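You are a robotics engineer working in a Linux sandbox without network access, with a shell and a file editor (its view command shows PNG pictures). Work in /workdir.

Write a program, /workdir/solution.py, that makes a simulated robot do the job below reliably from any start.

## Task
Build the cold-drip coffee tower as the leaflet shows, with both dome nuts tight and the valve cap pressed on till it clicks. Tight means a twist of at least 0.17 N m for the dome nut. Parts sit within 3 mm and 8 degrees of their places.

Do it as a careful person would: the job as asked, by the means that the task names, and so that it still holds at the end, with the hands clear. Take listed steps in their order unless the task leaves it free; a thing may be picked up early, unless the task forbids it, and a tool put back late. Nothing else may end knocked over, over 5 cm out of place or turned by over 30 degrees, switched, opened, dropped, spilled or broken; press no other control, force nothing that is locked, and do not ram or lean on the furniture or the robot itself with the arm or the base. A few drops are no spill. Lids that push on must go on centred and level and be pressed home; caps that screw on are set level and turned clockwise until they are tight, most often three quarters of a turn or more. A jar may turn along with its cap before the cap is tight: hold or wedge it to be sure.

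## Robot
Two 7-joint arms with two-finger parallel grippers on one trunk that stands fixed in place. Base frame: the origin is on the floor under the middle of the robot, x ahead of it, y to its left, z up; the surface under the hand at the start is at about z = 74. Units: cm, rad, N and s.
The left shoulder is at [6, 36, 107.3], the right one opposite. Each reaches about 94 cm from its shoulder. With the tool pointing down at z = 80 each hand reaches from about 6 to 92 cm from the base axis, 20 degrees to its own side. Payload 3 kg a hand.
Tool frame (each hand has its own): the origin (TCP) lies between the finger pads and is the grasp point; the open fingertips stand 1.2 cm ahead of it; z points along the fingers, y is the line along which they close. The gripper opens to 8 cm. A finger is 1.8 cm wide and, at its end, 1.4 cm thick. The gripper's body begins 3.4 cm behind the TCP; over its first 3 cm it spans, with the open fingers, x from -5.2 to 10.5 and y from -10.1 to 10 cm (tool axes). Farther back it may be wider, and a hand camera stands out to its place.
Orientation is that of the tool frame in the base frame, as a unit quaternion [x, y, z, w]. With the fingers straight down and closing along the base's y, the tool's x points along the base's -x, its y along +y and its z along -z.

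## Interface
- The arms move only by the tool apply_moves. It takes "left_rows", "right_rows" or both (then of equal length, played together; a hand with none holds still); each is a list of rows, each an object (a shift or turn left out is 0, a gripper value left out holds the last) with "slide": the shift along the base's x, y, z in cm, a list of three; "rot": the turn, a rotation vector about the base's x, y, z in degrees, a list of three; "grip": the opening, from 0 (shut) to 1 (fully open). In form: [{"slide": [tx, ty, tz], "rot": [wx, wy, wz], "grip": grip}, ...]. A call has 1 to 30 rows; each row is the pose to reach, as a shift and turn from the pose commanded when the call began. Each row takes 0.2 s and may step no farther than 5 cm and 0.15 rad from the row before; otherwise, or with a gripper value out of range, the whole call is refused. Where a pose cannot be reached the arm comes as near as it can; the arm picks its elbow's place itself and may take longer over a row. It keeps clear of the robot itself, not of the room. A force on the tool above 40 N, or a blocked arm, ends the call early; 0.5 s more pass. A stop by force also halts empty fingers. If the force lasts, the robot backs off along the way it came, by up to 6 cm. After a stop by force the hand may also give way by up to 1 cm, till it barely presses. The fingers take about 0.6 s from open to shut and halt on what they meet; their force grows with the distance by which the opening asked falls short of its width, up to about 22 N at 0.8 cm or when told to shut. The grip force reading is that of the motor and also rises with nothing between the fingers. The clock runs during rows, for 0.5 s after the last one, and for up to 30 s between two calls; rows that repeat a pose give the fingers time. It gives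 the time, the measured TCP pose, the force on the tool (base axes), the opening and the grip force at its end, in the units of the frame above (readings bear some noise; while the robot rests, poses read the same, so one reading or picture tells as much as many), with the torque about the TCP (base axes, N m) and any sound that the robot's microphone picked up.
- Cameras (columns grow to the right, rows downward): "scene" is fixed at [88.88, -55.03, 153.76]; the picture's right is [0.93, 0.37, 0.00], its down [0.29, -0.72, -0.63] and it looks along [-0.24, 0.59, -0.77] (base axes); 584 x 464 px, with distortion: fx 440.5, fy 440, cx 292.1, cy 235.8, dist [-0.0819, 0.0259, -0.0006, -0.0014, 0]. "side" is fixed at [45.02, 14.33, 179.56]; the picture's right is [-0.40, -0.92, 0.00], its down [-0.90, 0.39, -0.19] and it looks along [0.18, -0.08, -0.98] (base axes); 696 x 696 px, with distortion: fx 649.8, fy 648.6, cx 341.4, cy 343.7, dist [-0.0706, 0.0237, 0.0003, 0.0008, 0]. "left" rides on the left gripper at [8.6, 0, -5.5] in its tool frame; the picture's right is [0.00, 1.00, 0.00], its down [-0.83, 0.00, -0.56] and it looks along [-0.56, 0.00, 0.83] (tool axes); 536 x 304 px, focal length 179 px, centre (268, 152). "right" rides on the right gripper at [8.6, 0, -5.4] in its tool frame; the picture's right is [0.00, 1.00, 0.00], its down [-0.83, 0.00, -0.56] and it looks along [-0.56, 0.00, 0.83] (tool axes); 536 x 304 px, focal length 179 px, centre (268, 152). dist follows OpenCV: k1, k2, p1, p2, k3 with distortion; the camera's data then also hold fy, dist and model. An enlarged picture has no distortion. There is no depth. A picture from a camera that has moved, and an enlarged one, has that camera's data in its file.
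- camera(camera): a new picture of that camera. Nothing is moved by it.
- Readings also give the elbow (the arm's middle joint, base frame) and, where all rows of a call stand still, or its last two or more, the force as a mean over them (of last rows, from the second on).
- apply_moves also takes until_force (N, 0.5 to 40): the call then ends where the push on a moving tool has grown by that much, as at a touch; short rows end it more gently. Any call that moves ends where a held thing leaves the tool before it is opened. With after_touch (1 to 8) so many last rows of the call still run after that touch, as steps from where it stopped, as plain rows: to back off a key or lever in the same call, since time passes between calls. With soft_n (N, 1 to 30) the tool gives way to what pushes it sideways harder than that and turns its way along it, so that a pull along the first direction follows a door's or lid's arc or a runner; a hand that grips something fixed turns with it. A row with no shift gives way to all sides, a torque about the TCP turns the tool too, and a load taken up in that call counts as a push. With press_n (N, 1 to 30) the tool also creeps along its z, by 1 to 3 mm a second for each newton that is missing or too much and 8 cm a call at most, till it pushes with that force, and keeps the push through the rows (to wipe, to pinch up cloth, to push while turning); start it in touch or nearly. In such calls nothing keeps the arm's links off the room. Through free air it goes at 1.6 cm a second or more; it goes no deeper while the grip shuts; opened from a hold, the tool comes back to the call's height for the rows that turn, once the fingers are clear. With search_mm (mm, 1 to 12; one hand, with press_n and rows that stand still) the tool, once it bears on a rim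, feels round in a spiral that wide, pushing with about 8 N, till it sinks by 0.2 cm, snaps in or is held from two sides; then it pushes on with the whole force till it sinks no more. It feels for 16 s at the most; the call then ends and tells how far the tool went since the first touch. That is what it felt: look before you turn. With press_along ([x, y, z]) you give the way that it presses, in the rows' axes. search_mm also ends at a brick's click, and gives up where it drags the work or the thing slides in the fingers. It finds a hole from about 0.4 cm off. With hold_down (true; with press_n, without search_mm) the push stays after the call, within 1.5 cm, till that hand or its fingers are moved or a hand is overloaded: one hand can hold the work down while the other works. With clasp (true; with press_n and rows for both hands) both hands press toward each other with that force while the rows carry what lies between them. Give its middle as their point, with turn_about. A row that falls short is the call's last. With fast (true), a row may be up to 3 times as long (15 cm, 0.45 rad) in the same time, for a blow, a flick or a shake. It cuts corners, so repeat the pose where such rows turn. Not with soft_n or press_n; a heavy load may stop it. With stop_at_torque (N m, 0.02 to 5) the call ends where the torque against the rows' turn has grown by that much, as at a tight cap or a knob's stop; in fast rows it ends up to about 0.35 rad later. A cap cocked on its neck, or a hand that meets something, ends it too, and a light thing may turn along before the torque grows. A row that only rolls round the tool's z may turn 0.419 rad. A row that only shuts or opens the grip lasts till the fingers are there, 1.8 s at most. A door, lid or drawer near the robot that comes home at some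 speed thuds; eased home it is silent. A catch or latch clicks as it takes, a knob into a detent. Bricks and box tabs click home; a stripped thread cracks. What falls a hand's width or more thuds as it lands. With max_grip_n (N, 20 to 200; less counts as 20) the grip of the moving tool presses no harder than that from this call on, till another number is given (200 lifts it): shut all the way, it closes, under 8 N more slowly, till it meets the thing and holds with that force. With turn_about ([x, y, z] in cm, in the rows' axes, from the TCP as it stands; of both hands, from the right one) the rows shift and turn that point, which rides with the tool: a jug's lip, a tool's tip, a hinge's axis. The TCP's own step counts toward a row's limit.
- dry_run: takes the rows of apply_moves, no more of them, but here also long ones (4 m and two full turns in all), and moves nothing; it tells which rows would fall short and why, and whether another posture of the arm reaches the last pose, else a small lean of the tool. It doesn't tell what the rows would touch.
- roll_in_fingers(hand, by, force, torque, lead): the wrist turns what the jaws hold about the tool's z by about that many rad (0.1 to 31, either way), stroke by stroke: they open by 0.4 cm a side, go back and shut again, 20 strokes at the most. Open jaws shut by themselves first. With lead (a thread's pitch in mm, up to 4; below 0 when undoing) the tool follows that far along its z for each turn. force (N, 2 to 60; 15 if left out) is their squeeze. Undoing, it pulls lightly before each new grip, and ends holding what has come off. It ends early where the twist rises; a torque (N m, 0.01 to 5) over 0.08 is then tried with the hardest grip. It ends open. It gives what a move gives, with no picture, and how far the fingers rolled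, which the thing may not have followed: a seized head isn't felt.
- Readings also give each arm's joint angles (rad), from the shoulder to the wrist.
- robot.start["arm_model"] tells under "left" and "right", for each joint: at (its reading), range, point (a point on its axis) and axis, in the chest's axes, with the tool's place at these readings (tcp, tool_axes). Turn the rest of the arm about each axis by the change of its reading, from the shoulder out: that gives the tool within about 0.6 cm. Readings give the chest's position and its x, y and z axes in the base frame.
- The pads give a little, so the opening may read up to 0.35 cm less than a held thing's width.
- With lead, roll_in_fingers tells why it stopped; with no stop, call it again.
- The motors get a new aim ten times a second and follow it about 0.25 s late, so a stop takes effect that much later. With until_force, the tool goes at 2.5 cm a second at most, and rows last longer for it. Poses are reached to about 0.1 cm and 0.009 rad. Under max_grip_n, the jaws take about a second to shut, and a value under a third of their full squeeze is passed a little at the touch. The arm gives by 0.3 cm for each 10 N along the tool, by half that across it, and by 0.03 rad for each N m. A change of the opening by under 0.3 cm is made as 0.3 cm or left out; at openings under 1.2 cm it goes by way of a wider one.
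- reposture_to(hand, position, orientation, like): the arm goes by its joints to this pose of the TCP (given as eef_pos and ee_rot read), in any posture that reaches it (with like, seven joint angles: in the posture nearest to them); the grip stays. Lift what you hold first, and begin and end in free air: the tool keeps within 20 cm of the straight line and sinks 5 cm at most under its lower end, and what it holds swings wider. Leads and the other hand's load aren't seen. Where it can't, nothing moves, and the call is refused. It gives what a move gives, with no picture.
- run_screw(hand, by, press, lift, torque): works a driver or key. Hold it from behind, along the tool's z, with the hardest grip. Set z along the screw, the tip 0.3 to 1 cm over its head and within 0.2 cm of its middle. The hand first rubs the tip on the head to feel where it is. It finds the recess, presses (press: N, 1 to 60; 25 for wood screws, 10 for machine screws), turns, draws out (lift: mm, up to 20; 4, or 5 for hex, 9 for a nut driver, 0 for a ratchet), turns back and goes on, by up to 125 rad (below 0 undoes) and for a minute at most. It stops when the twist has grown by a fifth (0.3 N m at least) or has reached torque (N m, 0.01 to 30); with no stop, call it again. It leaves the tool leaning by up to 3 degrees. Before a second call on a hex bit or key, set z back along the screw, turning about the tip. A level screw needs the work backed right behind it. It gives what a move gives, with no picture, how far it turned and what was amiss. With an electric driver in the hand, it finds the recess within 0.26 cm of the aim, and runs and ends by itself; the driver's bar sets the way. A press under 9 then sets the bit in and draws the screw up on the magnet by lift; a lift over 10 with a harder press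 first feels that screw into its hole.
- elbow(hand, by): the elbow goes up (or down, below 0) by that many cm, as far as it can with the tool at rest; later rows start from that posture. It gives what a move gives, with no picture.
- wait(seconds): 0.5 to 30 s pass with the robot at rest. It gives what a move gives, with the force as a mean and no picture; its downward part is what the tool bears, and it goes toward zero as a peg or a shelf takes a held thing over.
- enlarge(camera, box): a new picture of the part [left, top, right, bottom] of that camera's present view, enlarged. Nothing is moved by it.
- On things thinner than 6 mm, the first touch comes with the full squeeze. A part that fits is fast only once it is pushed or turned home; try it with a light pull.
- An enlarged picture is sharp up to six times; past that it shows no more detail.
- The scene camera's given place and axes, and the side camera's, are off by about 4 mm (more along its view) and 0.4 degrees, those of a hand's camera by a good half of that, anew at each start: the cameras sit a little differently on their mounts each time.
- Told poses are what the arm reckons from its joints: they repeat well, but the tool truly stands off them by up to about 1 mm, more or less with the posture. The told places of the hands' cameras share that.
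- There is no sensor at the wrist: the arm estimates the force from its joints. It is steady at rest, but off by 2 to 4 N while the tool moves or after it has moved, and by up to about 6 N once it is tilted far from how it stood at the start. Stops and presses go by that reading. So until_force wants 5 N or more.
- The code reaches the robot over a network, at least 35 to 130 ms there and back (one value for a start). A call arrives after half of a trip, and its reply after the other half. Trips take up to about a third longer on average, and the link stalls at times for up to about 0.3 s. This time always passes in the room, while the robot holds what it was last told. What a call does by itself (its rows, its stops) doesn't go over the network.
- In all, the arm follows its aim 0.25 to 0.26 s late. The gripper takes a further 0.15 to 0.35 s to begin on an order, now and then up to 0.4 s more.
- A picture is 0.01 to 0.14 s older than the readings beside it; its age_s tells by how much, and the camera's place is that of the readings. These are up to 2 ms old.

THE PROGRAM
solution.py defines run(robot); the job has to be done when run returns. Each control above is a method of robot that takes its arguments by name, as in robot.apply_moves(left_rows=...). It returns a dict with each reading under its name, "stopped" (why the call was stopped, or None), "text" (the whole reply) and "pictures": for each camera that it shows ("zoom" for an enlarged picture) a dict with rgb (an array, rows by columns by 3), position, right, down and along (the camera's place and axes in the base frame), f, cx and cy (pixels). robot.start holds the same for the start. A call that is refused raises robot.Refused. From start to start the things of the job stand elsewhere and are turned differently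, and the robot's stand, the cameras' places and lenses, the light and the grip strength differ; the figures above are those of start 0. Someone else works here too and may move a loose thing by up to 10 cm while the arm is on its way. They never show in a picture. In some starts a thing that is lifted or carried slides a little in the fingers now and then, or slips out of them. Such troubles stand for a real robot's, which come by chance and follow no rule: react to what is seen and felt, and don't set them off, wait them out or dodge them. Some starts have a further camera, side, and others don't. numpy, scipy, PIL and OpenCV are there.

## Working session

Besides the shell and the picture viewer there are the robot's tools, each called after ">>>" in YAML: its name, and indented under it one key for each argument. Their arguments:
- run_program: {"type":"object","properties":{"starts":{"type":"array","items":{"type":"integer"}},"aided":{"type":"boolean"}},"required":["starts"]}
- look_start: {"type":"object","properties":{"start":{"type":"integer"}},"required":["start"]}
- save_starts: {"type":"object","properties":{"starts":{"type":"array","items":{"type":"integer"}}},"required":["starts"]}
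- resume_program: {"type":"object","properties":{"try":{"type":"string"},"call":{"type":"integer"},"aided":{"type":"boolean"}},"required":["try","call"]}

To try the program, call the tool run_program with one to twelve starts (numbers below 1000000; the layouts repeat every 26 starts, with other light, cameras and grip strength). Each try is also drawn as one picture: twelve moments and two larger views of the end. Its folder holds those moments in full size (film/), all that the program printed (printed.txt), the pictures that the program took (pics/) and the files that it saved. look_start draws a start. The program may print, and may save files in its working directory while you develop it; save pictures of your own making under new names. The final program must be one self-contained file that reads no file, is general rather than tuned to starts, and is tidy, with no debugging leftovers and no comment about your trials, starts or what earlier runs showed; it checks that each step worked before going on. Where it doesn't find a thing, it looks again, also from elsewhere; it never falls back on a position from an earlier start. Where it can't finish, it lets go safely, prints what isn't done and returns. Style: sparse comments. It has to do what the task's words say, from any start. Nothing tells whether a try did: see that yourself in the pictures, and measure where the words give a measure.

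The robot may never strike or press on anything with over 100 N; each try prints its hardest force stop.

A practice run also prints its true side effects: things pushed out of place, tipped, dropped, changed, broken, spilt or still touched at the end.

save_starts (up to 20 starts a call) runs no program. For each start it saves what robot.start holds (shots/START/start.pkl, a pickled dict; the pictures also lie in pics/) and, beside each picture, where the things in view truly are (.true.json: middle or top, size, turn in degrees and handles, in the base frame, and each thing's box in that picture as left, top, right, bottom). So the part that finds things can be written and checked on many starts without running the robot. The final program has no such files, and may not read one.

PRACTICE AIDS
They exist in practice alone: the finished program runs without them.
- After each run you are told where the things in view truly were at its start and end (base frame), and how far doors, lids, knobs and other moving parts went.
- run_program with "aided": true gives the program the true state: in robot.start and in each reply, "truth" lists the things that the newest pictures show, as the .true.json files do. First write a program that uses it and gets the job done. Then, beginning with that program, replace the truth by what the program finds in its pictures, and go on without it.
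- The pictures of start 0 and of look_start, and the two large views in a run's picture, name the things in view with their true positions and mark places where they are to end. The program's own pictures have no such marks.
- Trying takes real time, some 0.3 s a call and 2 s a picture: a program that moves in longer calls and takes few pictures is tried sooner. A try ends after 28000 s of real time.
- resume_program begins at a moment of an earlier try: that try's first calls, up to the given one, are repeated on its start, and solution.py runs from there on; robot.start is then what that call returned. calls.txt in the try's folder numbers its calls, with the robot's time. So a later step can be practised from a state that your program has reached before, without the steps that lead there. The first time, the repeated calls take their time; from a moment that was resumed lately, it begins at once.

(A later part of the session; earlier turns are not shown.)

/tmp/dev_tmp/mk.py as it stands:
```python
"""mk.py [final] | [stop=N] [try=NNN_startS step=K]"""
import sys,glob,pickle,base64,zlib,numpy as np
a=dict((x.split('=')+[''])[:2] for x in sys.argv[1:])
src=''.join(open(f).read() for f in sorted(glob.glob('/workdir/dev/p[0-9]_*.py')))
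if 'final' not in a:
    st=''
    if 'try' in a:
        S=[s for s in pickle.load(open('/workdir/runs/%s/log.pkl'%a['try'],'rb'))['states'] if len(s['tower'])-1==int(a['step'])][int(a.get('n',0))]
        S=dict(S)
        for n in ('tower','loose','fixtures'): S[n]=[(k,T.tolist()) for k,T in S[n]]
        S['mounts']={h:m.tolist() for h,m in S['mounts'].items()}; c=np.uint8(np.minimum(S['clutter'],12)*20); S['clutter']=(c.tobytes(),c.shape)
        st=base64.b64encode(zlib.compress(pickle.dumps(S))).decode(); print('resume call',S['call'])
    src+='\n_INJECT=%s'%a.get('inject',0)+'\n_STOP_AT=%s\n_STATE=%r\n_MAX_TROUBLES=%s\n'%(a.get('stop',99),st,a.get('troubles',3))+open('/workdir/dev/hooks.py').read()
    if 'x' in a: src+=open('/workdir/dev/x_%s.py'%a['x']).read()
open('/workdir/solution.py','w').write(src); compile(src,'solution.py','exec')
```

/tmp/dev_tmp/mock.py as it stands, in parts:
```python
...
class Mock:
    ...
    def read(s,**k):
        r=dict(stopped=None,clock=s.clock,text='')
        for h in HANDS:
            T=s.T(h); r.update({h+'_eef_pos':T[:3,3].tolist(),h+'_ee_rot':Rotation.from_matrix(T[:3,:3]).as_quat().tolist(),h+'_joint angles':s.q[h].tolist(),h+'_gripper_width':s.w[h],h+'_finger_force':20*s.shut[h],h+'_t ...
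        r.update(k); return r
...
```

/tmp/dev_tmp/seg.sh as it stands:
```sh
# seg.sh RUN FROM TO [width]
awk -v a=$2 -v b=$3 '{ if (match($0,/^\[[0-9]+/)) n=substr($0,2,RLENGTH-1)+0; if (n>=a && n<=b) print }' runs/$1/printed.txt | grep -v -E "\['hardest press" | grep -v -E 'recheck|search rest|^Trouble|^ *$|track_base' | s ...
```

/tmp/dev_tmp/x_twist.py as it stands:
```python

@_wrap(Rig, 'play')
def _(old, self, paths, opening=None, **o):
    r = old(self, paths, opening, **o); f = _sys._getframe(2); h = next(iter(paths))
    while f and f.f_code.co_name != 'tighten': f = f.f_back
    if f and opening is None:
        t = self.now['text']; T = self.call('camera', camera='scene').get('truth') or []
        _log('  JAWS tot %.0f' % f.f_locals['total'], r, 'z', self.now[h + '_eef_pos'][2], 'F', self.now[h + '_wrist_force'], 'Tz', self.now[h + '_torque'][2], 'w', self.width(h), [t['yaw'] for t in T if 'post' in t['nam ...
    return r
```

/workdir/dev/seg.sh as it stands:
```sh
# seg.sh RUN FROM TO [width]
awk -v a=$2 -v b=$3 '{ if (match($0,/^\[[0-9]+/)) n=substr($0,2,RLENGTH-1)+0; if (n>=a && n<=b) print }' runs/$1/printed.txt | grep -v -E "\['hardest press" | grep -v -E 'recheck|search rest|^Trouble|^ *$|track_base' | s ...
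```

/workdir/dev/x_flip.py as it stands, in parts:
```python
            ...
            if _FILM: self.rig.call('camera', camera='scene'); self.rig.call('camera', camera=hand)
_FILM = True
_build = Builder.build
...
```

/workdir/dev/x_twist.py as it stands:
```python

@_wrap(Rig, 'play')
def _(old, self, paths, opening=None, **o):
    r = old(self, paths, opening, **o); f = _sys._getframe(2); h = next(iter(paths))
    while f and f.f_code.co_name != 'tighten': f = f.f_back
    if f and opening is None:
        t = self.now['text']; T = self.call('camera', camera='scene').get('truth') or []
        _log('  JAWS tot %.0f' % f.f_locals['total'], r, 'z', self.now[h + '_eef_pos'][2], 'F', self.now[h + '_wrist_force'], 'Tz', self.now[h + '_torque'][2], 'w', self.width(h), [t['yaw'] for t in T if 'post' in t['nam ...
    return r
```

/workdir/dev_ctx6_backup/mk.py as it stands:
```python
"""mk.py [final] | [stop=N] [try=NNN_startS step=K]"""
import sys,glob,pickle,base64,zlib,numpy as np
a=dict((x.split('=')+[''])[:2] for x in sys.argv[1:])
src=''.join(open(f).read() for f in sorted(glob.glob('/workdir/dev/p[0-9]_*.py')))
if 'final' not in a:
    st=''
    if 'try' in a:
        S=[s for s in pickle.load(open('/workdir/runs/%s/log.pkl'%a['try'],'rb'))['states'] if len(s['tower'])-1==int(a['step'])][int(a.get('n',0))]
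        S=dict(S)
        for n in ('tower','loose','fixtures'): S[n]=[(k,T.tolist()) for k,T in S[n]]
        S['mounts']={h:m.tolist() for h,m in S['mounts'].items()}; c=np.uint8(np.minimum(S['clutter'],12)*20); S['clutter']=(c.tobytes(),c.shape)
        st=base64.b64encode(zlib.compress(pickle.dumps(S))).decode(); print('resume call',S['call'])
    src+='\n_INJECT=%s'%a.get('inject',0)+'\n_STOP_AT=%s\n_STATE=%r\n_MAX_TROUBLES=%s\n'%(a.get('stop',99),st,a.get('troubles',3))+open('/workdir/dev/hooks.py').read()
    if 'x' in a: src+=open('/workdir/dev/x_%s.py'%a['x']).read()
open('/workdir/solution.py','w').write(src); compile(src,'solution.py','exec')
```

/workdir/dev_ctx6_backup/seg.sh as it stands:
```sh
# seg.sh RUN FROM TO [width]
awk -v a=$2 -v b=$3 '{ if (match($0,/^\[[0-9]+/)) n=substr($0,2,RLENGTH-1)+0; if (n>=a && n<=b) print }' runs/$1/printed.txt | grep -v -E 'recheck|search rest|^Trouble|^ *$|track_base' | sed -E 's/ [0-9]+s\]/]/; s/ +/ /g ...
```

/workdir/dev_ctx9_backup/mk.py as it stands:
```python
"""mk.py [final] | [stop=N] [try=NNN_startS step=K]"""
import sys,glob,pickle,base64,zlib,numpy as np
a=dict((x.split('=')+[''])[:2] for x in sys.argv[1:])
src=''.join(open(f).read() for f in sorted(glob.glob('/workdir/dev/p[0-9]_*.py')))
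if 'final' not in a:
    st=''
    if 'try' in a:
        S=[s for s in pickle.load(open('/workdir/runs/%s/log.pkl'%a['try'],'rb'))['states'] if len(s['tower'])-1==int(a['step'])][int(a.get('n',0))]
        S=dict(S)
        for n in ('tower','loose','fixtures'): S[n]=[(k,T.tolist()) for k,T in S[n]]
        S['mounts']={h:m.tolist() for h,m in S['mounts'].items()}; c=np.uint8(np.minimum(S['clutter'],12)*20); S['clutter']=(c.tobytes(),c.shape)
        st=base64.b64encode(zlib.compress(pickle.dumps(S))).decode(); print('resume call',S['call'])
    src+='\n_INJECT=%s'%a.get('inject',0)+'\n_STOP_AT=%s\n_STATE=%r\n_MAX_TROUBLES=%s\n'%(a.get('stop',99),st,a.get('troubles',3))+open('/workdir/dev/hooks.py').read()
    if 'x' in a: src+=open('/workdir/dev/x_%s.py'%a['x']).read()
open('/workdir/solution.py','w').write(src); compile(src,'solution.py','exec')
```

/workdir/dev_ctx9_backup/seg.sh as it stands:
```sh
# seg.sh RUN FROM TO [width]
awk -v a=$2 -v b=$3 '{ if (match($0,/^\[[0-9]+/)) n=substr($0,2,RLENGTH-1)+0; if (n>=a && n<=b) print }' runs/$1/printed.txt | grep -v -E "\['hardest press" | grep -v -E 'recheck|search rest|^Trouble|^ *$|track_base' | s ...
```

View /workdir/v/a.png

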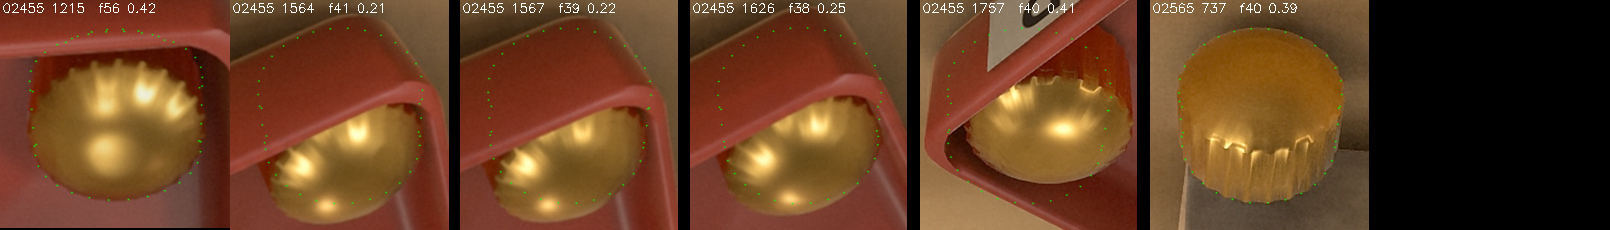

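```bash
cd /workdir && sed -i 's/^_FILM = True/_FILM = False/' dev/x_flip.py && python3 - <<'E'
s=open('/workdir/dev/x_twist.py').read().replace("if f and opening is None:","if f and opening is None and not f.f_locals['post_held']:")
open('/workdir/dev/x_twist.py','w').write(s)
open('/workdir/dev/x_both.py','w').write(open('/workdir/dev/x_flip.py').read()+'\n'+s)
E
python3 dev/mk.py x=both troubles=16
```

```text
(no output)
```

>>> run_program:
  starts: [8,0,13,15,17,19]
  aided: true

```text
start 8: the program ran to its end; ended at 3147 s after 2329 calls; force stops 0; side effects: dt lid on the floor; picture: runs/033_start8/film.png
truly, at the start (base frame, cm): tower base middle [75.2, -10.1, 76.1], turned -11.0 degrees; lower post middle [82.5, -24.7, 81.8], turned -86.0 degrees; upper post middle [83.1, -33.9, 81.1], turned -86.0 degrees; tower shelf middle [54.0, -39.2, 74.6], turned 89.0 degrees; lower post middle [82.8, -29.3, 81.8], turned -86.0 degrees; upper post middle [83.4, -38.5, 81.1], turned -86.0 degrees; tower shelf middle [71.3, -28.8, 76.0], turned -88.0 degrees; coffee flask middle [62.6, 12.9, 77.9], turned 86.0 degrees; flask funnel middle [66.2, 4.9, 74.8], turned 166.0 degrees; brew glass middle [92.9, 27.7, 78.2], turned 1.0 degrees; water tank middle [78.5, 4.2, 78.8], turned -95.0 degrees; filter disc middle [57.3, -0.3, 76.2], turned -12.0 degrees; drip sieve middle [69.2, 24.7, 74.7], turned -155.0 degrees; valve needle middle [83.7, -43.2, 79.8], turned -86.0 degrees; tank lid middle [53.3, 11.8, 74.8], turned 120.0 degrees; dome nut middle [67.8, -40.1, 74.9], turned 178.0 degrees
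truly, at the end (base frame, cm): tower base middle [75.2, -10.1, 76.1], turned -11.0 degrees; lower post middle [81.9, -11.5, 83.6], turned -102.0 degrees; upper post middle [81.8, -11.5, 95.1], turned -102.0 degrees; tower shelf middle [75.2, -10.1, 99.6], turned 168.0 degrees; lower post middle [68.5, -8.8, 83.6], turned -11.0 degrees; upper post middle [68.5, -8.8, 95.1], turned -11.0 degrees; tower shelf middle [75.1, -10.2, 88.4], turned -11.0 degrees; coffee flask middle [75.1, -10.1, 80.2], turned 61.0 degrees; flask funnel middle [75.1, -10.2, 84.1], turned -38.0 degrees; brew glass middle [75.2, -10.2, 90.6], turned -11.0 degrees; water tank middle [75.2, -10.2, 102.4], turned -91.0 degrees; filter disc middle [75.2, -10.3, 91.7], turned -38.0 degrees; drip sieve middle [75.2, -10.3, 94.9], turned 17.0 degrees; valve needle middle [75.7, -10.0, 104.2], turned -55.0 degrees; tank lid middle [35.9, 87.1, 0.8], turned -92.0 degrees; dome nut middle [68.5, -8.8, 101.1], turned 45.0 degrees
                                                                                                                                                                                                                                                                                                                                                                                                                                                                                                                                                                                                                                                                                                                                                                                                                                                                                                                                                                                                                                                                                                                                                                                                                                                                                                                                                                                                                                           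                                                                                                                                                                                                                                                                                                                                                                                                                                                                                                                                                                                                                                                                                                                                                                                                                                                                                                                                                                                                                                                                                                                    
[2329 3147s] END tower 15 real 4210

start 0: the program ran to its end; ended at 2079 s after 1485 calls; force stops 0; side effects: none; picture: runs/033_start0/film.png
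truly, at the start (base frame, cm): tower base middle [70.5, -0.6, 76.1], turned 21.0 degrees; lower post middle [77.8, -12.9, 81.8], turned -91.0 degrees; upper post middle [77.6, -22.1, 81.1], turned -91.0 degrees; tower shelf middle [57.0, -25.2, 76.0], turned -97.0 degrees; lower post middle [77.7, -17.5, 81.8], turned -91.0 degrees; upper post middle [77.5, -26.7, 81.1], turned -91.0 degrees; tower shelf middle [65.9, -26.3, 76.0], turned -97.0 degrees; coffee flask middle [47.3, 14.9, 77.9], turned 23.0 degrees; flask funnel middle [57.4, 24.4, 74.8], turned 174.0 degrees; brew glass middle [89.7, 31.2, 78.2], turned 161.0 degrees; water tank middle [60.9, 38.9, 78.8], turned 109.0 degrees; filter disc middle [53.1, -8.9, 76.2], turned -58.0 degrees; drip sieve middle [69.2, 12.7, 74.7], turned 142.0 degrees; valve needle middle [77.4, -31.4, 79.8], turned -91.0 degrees; tank lid middle [76.4, 40.6, 74.8], turned 73.0 degrees; dome nut middle [45.7, 6.3, 74.9], turned -2.0 degrees
truly, at the end (base frame, cm): tower base middle [70.5, -0.6, 76.1], turned 21.0 degrees; lower post middle [76.8, 1.9, 83.6], turned 21.0 degrees; upper post middle [64.2, -3.1, 95.1], turned -69.0 degrees; tower shelf middle [70.5, -0.6, 99.6], turned -159.0 degrees; lower post middle [64.2, -3.1, 83.6], turned -159.0 degrees; upper post middle [76.8, 1.9, 95.1], turned -159.0 degrees; tower shelf middle [70.5, -0.6, 88.4], turned -159.0 degrees; coffee flask middle [70.6, -0.6, 80.2], turned 29.0 degrees; flask funnel middle [70.6, -0.6, 84.1], turned -179.0 degrees; brew glass middle [70.5, -0.6, 90.6], turned 153.0 degrees; water tank middle [70.4, -0.6, 102.4], turned 70.0 degrees; filter disc middle [70.5, -0.5, 91.7], turned -37.0 degrees; drip sieve middle [70.5, -0.6, 94.9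], turned -152.0 degrees; valve needle middle [70.4, -0.6, 104.2], turned -68.0 degrees; tank lid middle [70.4, -0.6, 107.3], turned 150.0 degrees; dome nut middle [76.8, 1.9, 101.1], turned -21.0 degrees
                                                                                                                                                                                                                                                                                                                                                                                                                                                                                                                                                                                                                                                                                                                                                                                                                                                                                                                                                                                                                                                                                                                                                                                                                                                                                                                                                                                                                                                                                                                                                                                                                                                                                                                                                                                                                                                                                                                                                                                                                                                                                                                                                                                                                                                                                   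                                                                                                                                                                                                                                                                            
[1485 2079s] END tower 17 real 2407

start 13: the program ran to its end; ended at 2198 s after 1520 calls; force stops 0; side effects: none; picture: runs/033_start13/film.png
truly, at the start (base frame, cm): tower base middle [60.5, -15.1, 76.1], turned -90.0 degrees; lower post middle [78.6, -26.7, 81.8], turned -95.0 degrees; upper post middle [77.7, -35.9, 81.1], turned -95.0 degrees; tower shelf middle [56.1, -42.0, 75.8], turned -94.0 degrees; lower post middle [78.1, -31.3, 81.8], turned -95.0 degrees; upper post middle [77.3, -40.5, 81.1], turned -95.0 degrees; tower shelf middle [65.5, -36.6, 76.0], turned -93.0 degrees; coffee flask middle [48.0, 7.6, 77.9], turned -73.0 degrees; flask funnel middle [51.8, 16.5, 74.8], turned 58.0 degrees; brew glass middle [59.4, 2.9, 78.2], turned -149.0 degrees; water tank middle [80.9, -2.9, 78.8], turned -179.0 degrees; filter disc middle [46.2, -34.1, 76.2], turned 133.0 degrees; drip sieve middle [80.2, -15.1, 74.7], turned 13.0 degrees; valve needle middle [76.9, -45.1, 79.8], turned -95.0 degrees; tank lid middle [66.0, 19.9, 74.8], turned 14.0 degrees; dome nut middle [47.7, -47.8, 74.9], turned -67.0 degrees
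truly, at the end (base frame, cm): tower base middle [60.5, -15.1, 76.1], turned -90.0 degrees; lower post middle [60.6, -21.9, 83.6], turned -90.0 degrees; upper post middle [60.5, -21.9, 95.1], turned -90.0 degrees; tower shelf middle [60.6, -15.1, 88.4], turned -90.0 degrees; lower post middle [60.5, -8.3, 83.6], turned 0.0 degrees; upper post middle [60.5, -8.4, 95.1], turned 0.0 degrees; tower shelf middle [60.5, -15.1, 99.6], turned -90.0 degrees; coffee flask middle [60.5, -15.2, 80.2], turned -102.0 degrees; flask funnel middle [60.5, -15.2, 84.1], turned 75.0 degrees; brew glass middle [60.6, -15.1, 90.6], turned 168.0 degrees; water tank middle [60.5, -15.1, 102.4], turned -134.0 degrees; filter disc middle [60.6, -15.2, 91.7], turned 148.0 degrees; drip sieve middle [60.6, -15.1, 94.9], turned -167.0 degrees; valve needle middle [60.4, -15.1, 104.2], turned -60.0 degrees; tank lid middle [60.5, -15.1, 107.3], turned -109.0 degrees; dome nut middle [60.5, -21.9, 101.1], turned -142.0 degrees
                                                                                                                                                                                                                                                                                                                                                                                                                                                                                                                                                                                                                                                                                                                                                                                                                                                                                                                                                                                                                                                                                                                                                                                                                                                                                                                                                                                                                                      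                                                                                                                                                                                                                                                                                                                                                                                                                                                                                                                                                                                                                                                                                                                                                                                                                                                                                                                                                                                                                                                                                                                         
[1520 2197s] END tower 17 real 2337

start 15: the program ran to its end; ended at 2855 s after 2166 calls; force stops 0; side effects: none; picture: runs/033_start15/film.png
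truly, at the start (base frame, cm): tower base middle [47.1, -3.7, 76.1], turned -77.0 degrees; lower post middle [74.3, -25.9, 81.8], turned -88.0 degrees; upper post middle [74.6, -35.1, 81.1], turned -88.0 degrees; tower shelf middle [48.1, -49.5, 74.6], turned 27.0 degrees; lower post middle [74.5, -30.5, 81.8], turned -88.0 degrees; upper post middle [74.7, -39.7, 81.1], turned -88.0 degrees; tower shelf middle [57.5, -32.4, 75.9], turned -5.0 degrees; coffee flask middle [60.1, 12.3, 77.9], turned 19.0 degrees; flask funnel middle [59.5, 21.2, 74.8], turned -141.0 degrees; brew glass middle [73.4, 26.1, 78.2], turned 103.0 degrees; water tank middle [65.6, -6.4, 78.8], turned -130.0 degrees; filter disc middle [60.9, -18.4, 76.2], turned -158.0 degrees; drip sieve middle [77.5, -12.8, 74.7], turned 128.0 degrees; valve needle middle [74.9, -44.4, 79.8], turned -88.0 degrees; tank lid middle [49.5, 22.9, 74.8], turned 148.0 degrees; dome nut middle [50.3, -18.4, 74.9], turned -68.0 degrees
truly, at the end (base frame, cm): tower base middle [47.1, -3.7, 76.1], turned -77.0 degrees; lower post middle [48.6, -10.3, 83.6], turned -77.0 degrees; upper post middle [48.6, -10.3, 95.1], turned -77.0 degrees; tower shelf middle [47.1, -3.7, 88.4], turned 103.0 degrees; lower post middle [45.5, 2.9, 83.6], turned 13.0 degrees; upper post middle [45.5, 2.8, 95.1], turned 12.0 degrees; tower shelf middle [47.1, -3.7, 99.6], turned -77.0 degrees; coffee flask middle [47.2, -3.7, 80.2], turned 14.0 degrees; flask funnel middle [47.2, -3.8, 84.1], turned 21.0 degrees; brew glass middle [47.0, -3.7, 90.6], turned -58.0 degrees; water tank middle [47.1, -3.7, 102.4], turned -116.0 degrees; filter disc middle [46.9, -3.7, 91.7], turned -149.0 degrees; drip sieve middle [47.0, -3.7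, 94.9], turned 82.0 degrees; valve needle middle [47.1, -3.7, 104.2], turned -30.0 degrees; tank lid middle [47.1, -3.8, 107.3], turned 74.0 degrees; dome nut middle [45.5, 2.8, 101.1], turned -73.0 degrees
                                                                                                                                                                                                                                                                                                                                                                                                                                                                                                                                                                                                                                                                                                                                                                                                                                                                                                                                                                                                                                                                                                                                                                                                                                                                                                                                                                                                                                                                                                                                                                                                                                                                                                                                                                                                                                                                                                                                                                                                                                                                                                                                                                                                                                                                                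                                                                                                                                                                                                                                                                               
[2166 2855s] END tower 17 real 3046

start 17: the program ran to its end; ended at 2111 s after 1637 calls; force stops 1, the hardest at 44 N; side effects: none; picture: runs/033_start17/film.png
truly, at the start (base frame, cm): tower base middle [76.2, 6.5, 76.1], turned -95.0 degrees; lower post middle [80.3, -11.2, 81.8], turned -83.0 degrees; upper post middle [81.5, -20.3, 81.1], turned -83.0 degrees; tower shelf middle [59.2, -34.0, 74.6], turned -100.0 degrees; lower post middle [80.9, -15.7, 81.8], turned -83.0 degrees; upper post middle [82.1, -24.9, 81.1], turned -83.0 degrees; tower shelf middle [65.7, -15.2, 75.7], turned -175.0 degrees; coffee flask middle [70.8, 23.4, 77.9], turned -110.0 degrees; flask funnel middle [68.2, 37.8, 74.8], turned 98.0 degrees; brew glass middle [58.8, 25.0, 78.2], turned -152.0 degrees; water tank middle [94.5, 29.1, 76.9], turned 90.0 degrees; filter disc middle [64.0, 6.8, 76.2], turned -23.0 degrees; drip sieve middle [56.9, 37.2, 74.7], turned -136.0 degrees; valve needle middle [82.7, -29.5, 79.8], turned -83.0 degrees; tank lid middle [55.6, 11.4, 74.8], turned 10.0 degrees; dome nut middle [51.5, -11.0, 74.9], turned -112.0 degrees
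truly, at the end (base frame, cm): tower base middle [76.2, 6.5, 76.1], turned -95.0 degrees; lower post middle [75.6, -0.3, 83.6], turned -95.0 degrees; upper post middle [75.7, -0.3, 95.1], turned -95.0 degrees; tower shelf middle [76.2, 6.4, 99.6], turned -95.0 degrees; lower post middle [76.8, 13.2, 83.6], turned -95.0 degrees; upper post middle [76.8, 13.2, 95.1], turned 175.0 degrees; tower shelf middle [76.3, 6.4, 88.4], turned -95.0 degrees; coffee flask middle [76.3, 6.5, 80.2], turned -114.0 degrees; flask funnel middle [76.3, 6.6, 84.1], turned 47.0 degrees; brew glass middle [76.3, 6.5, 90.6], turned -172.0 degrees; water tank middle [66.6, 30.1, 76.9], turned 128.0 degrees; filter disc middle [76.3, 6.5, 91.7], turned -13.0 degrees; drip sieve middle [76.3, 6.5, 94.9], turned 178.0 degrees; valve needle middle [82.7, -29.5, 79.8], turned -83.0 degrees; tank lid middle [58.0, 14.0, 74.8], turned 128.0 degrees; dome nut middle [51.5, -11.0, 74.9], turned -112.0 degrees
                                                                                                                                                                                                                                                                                                                                                                                                                                                                                                                                                                                                                                                                                                                                                                                                                                                                                                                                                                                                                                                                                                                                                                                                                                                                                                                                                                                                                                                            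                                                                                                                                                                                                                                                                                                                                                                                                                                                                                                                                                                                                                                                                                                                                                                                                                                                                                                                                                                                                                                                                                                   
[1637 2111s] END tower 10 real 2280

start 19: the program ran to its end; ended at 1965 s after 1398 calls; force stops 0; side effects: none; picture: runs/033_start19/film.png
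truly, at the start (base frame, cm): tower base middle [73.9, -3.4, 76.1], turned -92.0 degrees; lower post middle [85.6, -17.4, 81.8], turned -96.0 degrees; upper post middle [84.6, -26.6, 81.1], turned -96.0 degrees; tower shelf middle [64.0, -28.2, 76.0], turned -59.0 degrees; lower post middle [85.1, -22.0, 81.8], turned -96.0 degrees; upper post middle [84.2, -31.1, 81.1], turned -96.0 degrees; tower shelf middle [71.7, -23.6, 76.0], turned -59.0 degrees; coffee flask middle [54.9, 26.3, 77.9], turned -172.0 degrees; flask funnel middle [61.9, -4.7, 74.8], turned 98.0 degrees; brew glass middle [62.5, 22.4, 76.5], turned -108.0 degrees; water tank middle [54.4, 13.8, 78.8], turned 100.0 degrees; filter disc middle [52.2, -16.2, 76.2], turned 150.0 degrees; drip sieve middle [53.1, 3.6, 74.7], turned -133.0 degrees; valve needle middle [83.7, -35.8, 79.8], turned -96.0 degrees; tank lid middle [84.9, 0.3, 74.8], turned 180.0 degrees; dome nut middle [52.1, -22.9, 74.9], turned -177.0 degrees
truly, at the end (base frame, cm): tower base middle [73.9, -3.4, 76.1], turned -92.0 degrees; lower post middle [73.7, -10.2, 83.6], turned -92.0 degrees; upper post middle [73.6, -10.2, 95.1], turned -92.0 degrees; tower shelf middle [74.0, -3.4, 88.4], turned -92.0 degrees; lower post middle [74.2, 3.4, 83.6], turned 177.0 degrees; upper post middle [74.2, 3.4, 95.1], turned 178.0 degrees; tower shelf middle [74.0, -3.5, 99.6], turned -93.0 degrees; coffee flask middle [73.9, -3.4, 80.2], turned 171.0 degrees; flask funnel middle [73.9, -3.4, 84.1], turned 66.0 degrees; brew glass middle [73.9, -3.4, 90.6], turned -179.0 degrees; water tank middle [74.0, -3.5, 102.4], turned 68.0 degrees; filter disc middle [73.9, -3.4, 91.7], turned 147.0 degrees; drip sieve middle [73.9, -3.4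, 94.9], turned -130.0 degrees; valve needle middle [74.1, -3.5, 104.2], turned -62.0 degrees; tank lid middle [74.0, -3.5, 107.3], turned -13.0 degrees; dome nut middle [74.2, 3.4, 101.1], turned 0.0 degrees
                                                                                                                                                                                                                                                                                                                                                                                                                                                                                                                                                                                                                                                                                                                                                                                                                                                                                                                                                                                                                                                                                                                                                                                                                                                                                                                                                                                                                                                                                                                                                                                                                                                                                                                                                                                                                                                                                                                                                                                                                                                                                                                                                                                                                                                                               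                                                                                                                                                                                                                                                                                
[1398 1964s] END tower 17 real 2343
```

```bash
cd /workdir; for s in 8 17 15; do echo == $s; grep -E "TROUBLE|BUG|ARM|JAWS|Not done|felt" runs/033_start$s/printed.txt | cut -c1-175 | sed 's/  */ /g; s/, /,/g; s/run>_flips>//; s/build>carry_on>//' | awk '!/JAWS/ || NR%6==0'; done | head -90; for s in 0 13 19; do echo == $s; grep -E "TROUBLE|BUG|ARM|Not done|felt" runs/033_start$s/printed.txt | cut -c1-70 | tr '\n' ' '; done
```

```text
== 8
[230 404s] TROUBLE ('stopped in row 6 (left hand): the held thing left the tool; the commanded pose is now the measured one',) _flips>_upset>pass_on>travel>move>play
[986 1384s] TROUBLE ('stopped in row 10 (right hand): the held thing left the tool; the commanded pose is now the measured one',) do_step>set_on>insert>travel>move>play
[1144 1565s] TROUBLE ('the nut lies the other way up',) do_step>screw_on>pick>grasp
[1411 2049s] JAWS tot 97 False z 101.58 F [-0.7,0.0,11.0] Tz -0.14 w 2.43 [-102.0,-102.0,168.0,-12.0]
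[1441 2096s] JAWS tot 426 False z 101.59 F [-2.8,0.2,9.9] Tz -0.08 w 2.43 [-102.0,-102.0,168.0,-12.0]
[1471 2146s] JAWS tot 753 False z 102.06 F [2.4,-0.6,12.1] Tz -0.13 w 2.39 [-101.0,-102.0,168.0,-12.0]
[1501 2200s] JAWS tot 1153 False z 101.57 F [0.7,-0.9,11.3] Tz 0.05 w 2.43 [-102.0,-103.0,168.0,-12.0]
[1531 2241s] JAWS tot 1443 False z 101.58 F [-0.4,0.9,10.2] Tz -0.03 w 2.43 [-102.0,-102.0,168.0,-12.0]
[1561 2284s] JAWS tot 1749 False z 101.91 F [1.6,-0.8,10.5] Tz -0.05 w 2.43 [-102.0,-102.0,168.0,-12.0]
[1591 2336s] JAWS tot 2112 False z 101.59 F [2.5,0.8,10.3] Tz -0.14 w 2.43 [-102.0,-103.0,168.0,-12.0]
[1621 2390s] JAWS tot 2506 False z 101.59 F [-2.2,1.3,10.7] Tz 0.17 w 2.43 [-103.0,-103.0,167.0,-12.0]
[1651 2444s] JAWS tot 2861 True z 101.56 F [1.6,-0.1,-0.7] Tz -0.27 w 2.43 [-102.0,-103.0,168.0,-12.0]
[1763 2598s] TROUBLE ('the lid is no longer where it was',) do_step>set_on>pick>grasp
[1917 2728s] TROUBLE ('no lid is found',) do_step>plan
[2069 2876s] TROUBLE ('no lid is found',) do_step>plan
[2221 3024s] TROUBLE ('no lid is found',) do_step>plan
[2325 3144s] TROUBLE ('the left hand fell short',) carry_on>do_step>set_on>pick>grasp>travel>move
[2326 3145s] TROUBLE ('the left hand fell short',) <module>>let_go>withdraw>move
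[2327 3146s] TROUBLE ('the left hand fell short',) _run_module_as_main>_run_code><module>>build>let_go>withdraw>move
[2328 3147s] TROUBLE ('the left hand fell short',) _run_module_as_main>_run_code><module>>build>let_go>withdraw>move
[2329 3147s] TROUBLE ('the left hand fell short',) _run_module_as_main>_run_code><module>>build>let_go>withdraw>move
Not done: step 16,the lid.
Not done: step 17,the cap.
== 17
[512 769s] TROUBLE ('stopped in row 7 (left hand): the held thing left the tool; the commanded pose is now the measured one',) carry_on>stage>put_down>travel>move>play
[890 1195s] TROUBLE ('the sieve lies the other way up',) do_step>set_on>pick>grasp
[946 1247s] TROUBLE ('the sieve lies the other way up',) stage>hand_over>pick>grasp
[1001 1312s] TROUBLE ('the sieve lies the other way up',) do_step>set_on>pick>grasp
[1227 1589s] TROUBLE ('stopped in row 8 (right hand): the held thing left the tool; the commanded pose is now the measured one',) do_step>set_on>insert>feel>play
[1286 1665s] TROUBLE ('stopped in row 19 (right hand): the force on the tool passed its limit at 44 N (the readings are from after the stop); the commanded pose is now the mea
[1349 1746s] TROUBLE ('the shelf is no longer where it was',) do_step>set_on>pick>grasp
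[1460 1880s] TROUBLE ('the shelf is no longer where it was',) do_step>set_on>pick>grasp
[1573 2020s] TROUBLE ('the shelf is no longer where it was',) do_step>set_on>pick>grasp
[1635 2104s] TROUBLE ('the shelf is no longer where it was',) do_step>set_on>pick>grasp
Not done: step 11,the shelf.
Not done: step 12,the nut.
Not done: step 13,the nut.
Not done: step 14,the tank.
Not done: step 15,the needle.
Not done: step 16,the lid.
Not done: step 17,the cap.
== 15
[528 792s] TROUBLE ('the nut lies the other way up',) stage>pick>grasp
[593 849s] TROUBLE ('stopped in row 5 (right hand): the held thing left the tool; the commanded pose is now the measured one',) carry_on>stage>hand_over>pick>move>play
[653 916s] TROUBLE ('the nut lies the other way up',) stage>pick>grasp
[833 1137s] TROUBLE ('the funnel lies the other way up',) do_step>set_on>pick>grasp
[1117 1463s] TROUBLE ('stopped in row 6 (left hand): the held thing left the tool; the commanded pose is now the measured one',) do_step>set_on>insert>travel>move>play
[1185 1532s] TROUBLE ('the left hand fell short',) do_step>set_on>pick>move
[1595 2120s] TROUBLE ('no clear way',) carry_on>do_step>screw_on>pick>grasp>travel>route
[1652 2170s] TROUBLE ('no clear way',) carry_on>do_step>screw_on>pick>grasp>travel>route
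[1932 2611s] ARM left (-0.21744274956252063,'tank') [3.]
[1933 2612s] ARM left (-0.2659126132782923,'tank') [3.]
[1934 2612s] ARM left (-0.25781408339749845,'tank') [3.]
[1935 2614s] ARM left (-0.25781408339749845,'tank') [3.]
[1936 2616s] ARM left (-0.3755457073070234,'tank') [3.]
[2025 2699s] TROUBLE ('the cap lies the other way up',) do_step>set_on>pick>grasp
== 0
[88 140s] TROUBLE ('the nut is no longer where it was',) _run_module_a [1186 1772s] TROUBLE ('the lid lies the other way up',) build>carry_on [1342 1934s] TROUBLE ('the cap lies the other way up',) build>carry_on == 13
[94 157s] TROUBLE ('the nut is no longer where it was',) _run_module_a [749 1043s] TROUBLE ('the sieve lies the other way up',) build>carry_o [1373 2034s] TROUBLE ('the cap lies the other way up',) build>carry_on == 19
[163 270s] TROUBLE ('the funnel is not in the fingers',) run>_flips>_u [829 1073s] TROUBLE ('the nut lies the other way up',) build>carry_on> 
```

```bash
cd /workdir && sh dev/seg.sh 033_start17 1205 1640 190 | grep -v "recheck\|lean " | head -70; grep -E "JAWS" runs/033_start8/printed.txt | tail -7 | cut -c1-130
```

```text
[1205] refit shelf v2 merit 1.19 share 0.67 moved [0.08 -0.09 -0.03] ERR [0.04 -0.08 0.01] tilt 0.1/0 yaw 0.5
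[1209] feel 10 met False left [0.05 0. -0.07] F [-1.2,0.0,-1.3]
[1216] held shelf shares [([66],66,9)] slid(tool) [-0.01 -0. -0.02] swung [-0.07 0.05 0. ] w 5.52 v2 ERR [0.03 -0.13 0.05] tilt 0.1/0 yaw -0.5
[1220] held shelf shares [([60],60,9)] slid(tool) [0.14 0. 0.42] swung [-0.25 0.11 -0. ] w 5.52 v2 ERR [0.02 -0.07 -0.02] tilt 0.3/0 yaw 0.4
[1223] held shelf shares [([54],54,9)] slid(tool) [0.02 0. -0.02] swung [0.18 0.19 0. ] w 5.52 v2 ERR [-0.01 -0.04 -0.05] tilt 0.5/1 yaw 0.3
[1227] apply_moves ['stopped in row 8 (right hand): the held thing left the tool; the commanded pose is now the measured one']
[1227] TROUBLE ('stopped in row 8 (right hand): the held thing left the tool; the commanded pose is now the measured one',) do_step>set_on>insert>feel>play
[1279] search shelf [(0.54,[88.6,-53.8,76.0],4),(0.53,[89.8,-54.0,75.4],11)]
[1279] search shelf fallen [(0.4,[89.2,9.6,81.6],49),(0.39,[89.1,9.6,81.7],49)]
[1279] search shelf fallen [(0.48,[86.3,-19.5,77.7],53),(0.47,[86.3,-19.5,77.7],53)]
[1279] search lid [(0.76,[57.9,14.0,74.8],0),(0.4,[83.4,-53.9,74.8],0)]
[1279] search lid fallen [(1.11,[57.9,14.1,74.8],0),(1.05,[57.9,14.1,74.8],179)]
[1281] awkward [('shelf',6.7),('nut',6.2),('tank',6.3)]
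[1281] STEP 10 shelf real 1566
[1285] track upper post v2 share 0.38 moved [0.01 0.02 0. ] turn [-0.11 -0.03 0.76] ERR [-0.01 -0.02 -0.08] tilt 0.2/0 yaw 2.6
[1285] track upper post v2 share 0.43 moved [-0.04 -0.03 0. ] turn [0.01 -0.19 0.17] ERR [-0.08 -0.13 -0.08] tilt 0.4/0 yaw -0.0
[1286] apply_moves ['stopped in row 19 (right hand): the force on the tool passed its limit at 44 N (the readings are from after the stop); the commanded pose is now the measured on']
[1286] TROUBLE ('stopped in row 19 (right hand): the force on the tool passed its limit at 44 N (the readings are from after the stop); the commanded pose is now the measured one',) set_on>p
[1339] search lid [(0.68,[57.9,14.1,74.8],0),(0.41,[83.7,-54.7,74.8],0)]
[1339] search lid fallen [(1.11,[58.0,14.1,74.8],0),(1.1,[58.0,14.1,74.8],0)]
[1339] search shelf [(0.42,[87.8,-54.7,76.0],8),(0.36,[88.8,-54.9,75.6],6)]
[1339] search shelf fallen [(0.54,[85.2,-53.4,78.9],30),(0.54,[85.3,-53.4,78.9],30)]
[1339] search shelf fallen [(0.65,[70.7,-37.4,84.2],85),(0.6,[70.7,-37.5,82.8],85)]
[1341] awkward [('shelf',10.4),('nut',6.2),('tank',6.3)]
[1341] STEP 10 shelf real 1682
[1345] track upper post v2 share 0.37 moved [0.02 0.07 -0. ] turn [-0.63 -0.15 0.48] ERR [0.02 0.26 -0.08] tilt 0.5/0 yaw 3.0
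[1345] track upper post v2 share 0.44 moved [0.02 -0.05 -0. ] turn [0.19 0.13 0.08] ERR [-0.07 0.04 -0.08] tilt 0.6/0 yaw -0.0
[1349] refit shelf v2 merit 0.24 share 0.15 moved [-0.34 0.24 0.05] 
[1349] TROUBLE ('the shelf is no longer where it was',) build>carry_on>do_step>set_on>pick>grasp
[1401] search nut [(0.8,[57.1,0.1,74.9],0),(0.61,[66.0,51.9,74.9],0)]
[1401] search nut fallen [(0.88,[57.1,0.1,74.9],0),(0.86,[57.3,0.1,74.9],0)]
[1401] search nut fallen [(0.88,[57.1,0.1,74.9],0),(0.88,[57.0,-0.0,74.9],0)]
[1401] search lid [(0.72,[57.9,13.9,74.8],0),(0.47,[77.3,49.1,74.8],0)]
[1401] search lid fallen [(1.12,[57.9,14.1,74.8],0),(1.02,[57.9,14.1,74.8],179)]
[1401] search shelf [(0.45,[89.6,-54.7,75.0],4),(0.41,[89.3,-54.7,75.5],13)]
[1401] search shelf fallen [(0.45,[62.6,-40.0,83.3],78),(0.43,[62.5,-39.8,82.5],78)]
[1401] search shelf fallen [(0.44,[59.8,-39.9,82.9],78),(0.44,[59.8,-39.9,83.0],78)]
[1451] search shelf [(0.56,[89.5,-54.6,75.7],16),(0.33,[54.0,19.3,74.7],0)]
[1451] search shelf fallen [(0.4,[59.5,-38.1,81.2],88),(0.39,[59.6,-38.1,80.0],87)]
[1451] search shelf fallen [(0.47,[86.2,-20.0,77.6],53),(0.47,[86.2,-20.1,77.7],53)]
[1451] search lid [(0.73,[57.9,14.0,74.8],0),(0.42,[83.8,-54.7,74.8],0)]
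[1451] search lid fallen [(1.12,[57.9,14.1,74.8],0),(1.07,[57.9,14.1,74.8],179)]
[1453] awkward [('shelf',8.7),('nut',6.2),('tank',6.3)]
[1453] STEP 10 shelf real 1928
[1457] track upper post v2 share 0.38 moved [-0. -0.03 0. ] turn [0.04 0. -0.29] ERR [0.01 -0.01 -0.08] tilt 0.5/0 yaw 2.7
[1457] track upper post v2 share 0.46 moved [-0. 0.16 -0. ] turn [-0.87 -0.08 0.13] ERR [-0.08 -0.04 -0.08] tilt 0.3/0 yaw 0.1
[1460] refit shelf v2 merit 0.19 share 0.15 moved [-0.23 0.24 0.24] 
[1460] TROUBLE ('the shelf is no longer where it was',) build>carry_on>do_step>set_on>pick>grasp
[1513] search lid [(0.74,[57.9,14.0,74.8],0),(0.0,[94.0,-20.8,74.8],0)]
[1513] search lid fallen [(1.13,[57.9,14.1,74.8],0),(1.06,[57.9,14.1,74.8],179)]
[1513] search shelf [(0.44,[89.9,-55.6,74.9],3),(0.37,[92.0,-18.6,76.4],27)]
[1513] search shelf fallen [(0.47,[84.7,-55.1,78.0],24),(0.47,[84.8,-55.1,77.9],25)]
[1513] search shelf fallen [(0.39,[83.0,-51.9,79.6],82),(0.39,[83.0,-51.9,79.6],82)]
[1563] search shelf [(0.26,[58.2,7.6,75.3],9),(0.26,[56.7,7.6,75.3],7)]
[1563] search shelf fallen [(0.62,[83.8,-53.4,81.0],34),(0.62,[83.8,-53.4,81.0],34)]
[1563] search shelf fallen [(0.63,[70.3,-37.3,84.5],85),(0.56,[70.1,-37.5,82.8],85)]
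[1563] search lid [(0.66,[57.9,14.1,74.8],0),(0.0,[94.4,-21.2,74.8],0)]
[1563] search lid fallen [(1.08,[57.9,14.1,74.8],0),(1.03,[57.9,14.1,74.8],0)]
[1565] awkward [('shelf',10.4),('nut',6.2),('nut',6.4),('tank',6.3)]
[1565] STEP 10 shelf real 2141
[1569] track upper post v2 share 0.37 moved [0.03 0.05 -0. ] turn [-0.3 -0.09 0.31] ERR [0.06 0. -0.08] tilt 0.8/0 yaw 3.0
[1569] track upper post v2 share 0.45 moved [0.03 0.02 -0. ] turn [-0.11 0.07 -0.3 ] ERR [-0.04 -0.06 -0.08] tilt 0.5/0 yaw -0.2
[1573] refit shelf v2 merit 0.20 share 0.13 moved [0.06 0.1 0.05] 
[1573] TROUBLE ('the shelf is no longer where it was',) build>carry_on>do_step>set_on>pick>grasp
[1625] search lid [(0.67,[57.9,14.1,74.8],0),(0.0,[94.4,-21.2,74.8],0)]
[1625] search lid fallen [(1.1,[58.0,14.1,74.8],0),(1.05,[57.9,14.1,74.8],0)]
[1625] search shelf [(0.32,[88.4,-53.4,76.5],3),(0.25,[92.7,-18.8,76.4],14)]
[1625] search shelf fallen [(0.61,[66.9,-37.4,83.0],85),(0.56,[66.8,-37.5,81.7],85)]
[1625] search shelf fallen [(0.66,[67.1,-37.3,84.6],85),(0.62,[66.7,-37.4,83.3],85)]
[1627] awkward [('shelf',10.4),('nut',6.3),('nut',6.4),('tank',6.3)]
[1646 2436s]   JAWS tot 2795 True z 101.6 F [0.8, -0.3, -1.0] Tz -0.12 w 2.39 [-102.0, -103.0, 167.0, -13.0]
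[1651 2444s]   JAWS tot 2861 True z 101.56 F [1.6, -0.1, -0.7] Tz -0.27 w 2.43 [-102.0, -103.0, 168.0, -12.0]
[1656 2451s]   JAWS tot 2891 False z 101.59 F [5.0, -3.9, 10.7] Tz 0.08 w 2.39 [-102.0, -103.0, 167.0, -12.0]
[1661 2461s]   JAWS tot 2958 False z 101.59 F [-3.8, 0.0, 12.8] Tz 0.06 w 2.39 [-103.0, -103.0, 167.0, -13.0]
[1666 2470s]   JAWS tot 3024 False z 101.58 F [-3.4, 0.5, 10.8] Tz -0.02 w 2.43 [-103.0, -104.0, 166.0, -13.0]
[1671 2479s]   JAWS tot 3090 False z 101.61 F [0.4, -0.2, 6.2] Tz 0.05 w 2.43 [-103.0, -103.0, 167.0, -13.0]
[1674 2482s]   JAWS tot 3090 False z 104.45 F [-0.2, -3.7, -0.3] Tz -0.12 w 3.72 [-103.0, -103.0, 167.0, -13.0]
```

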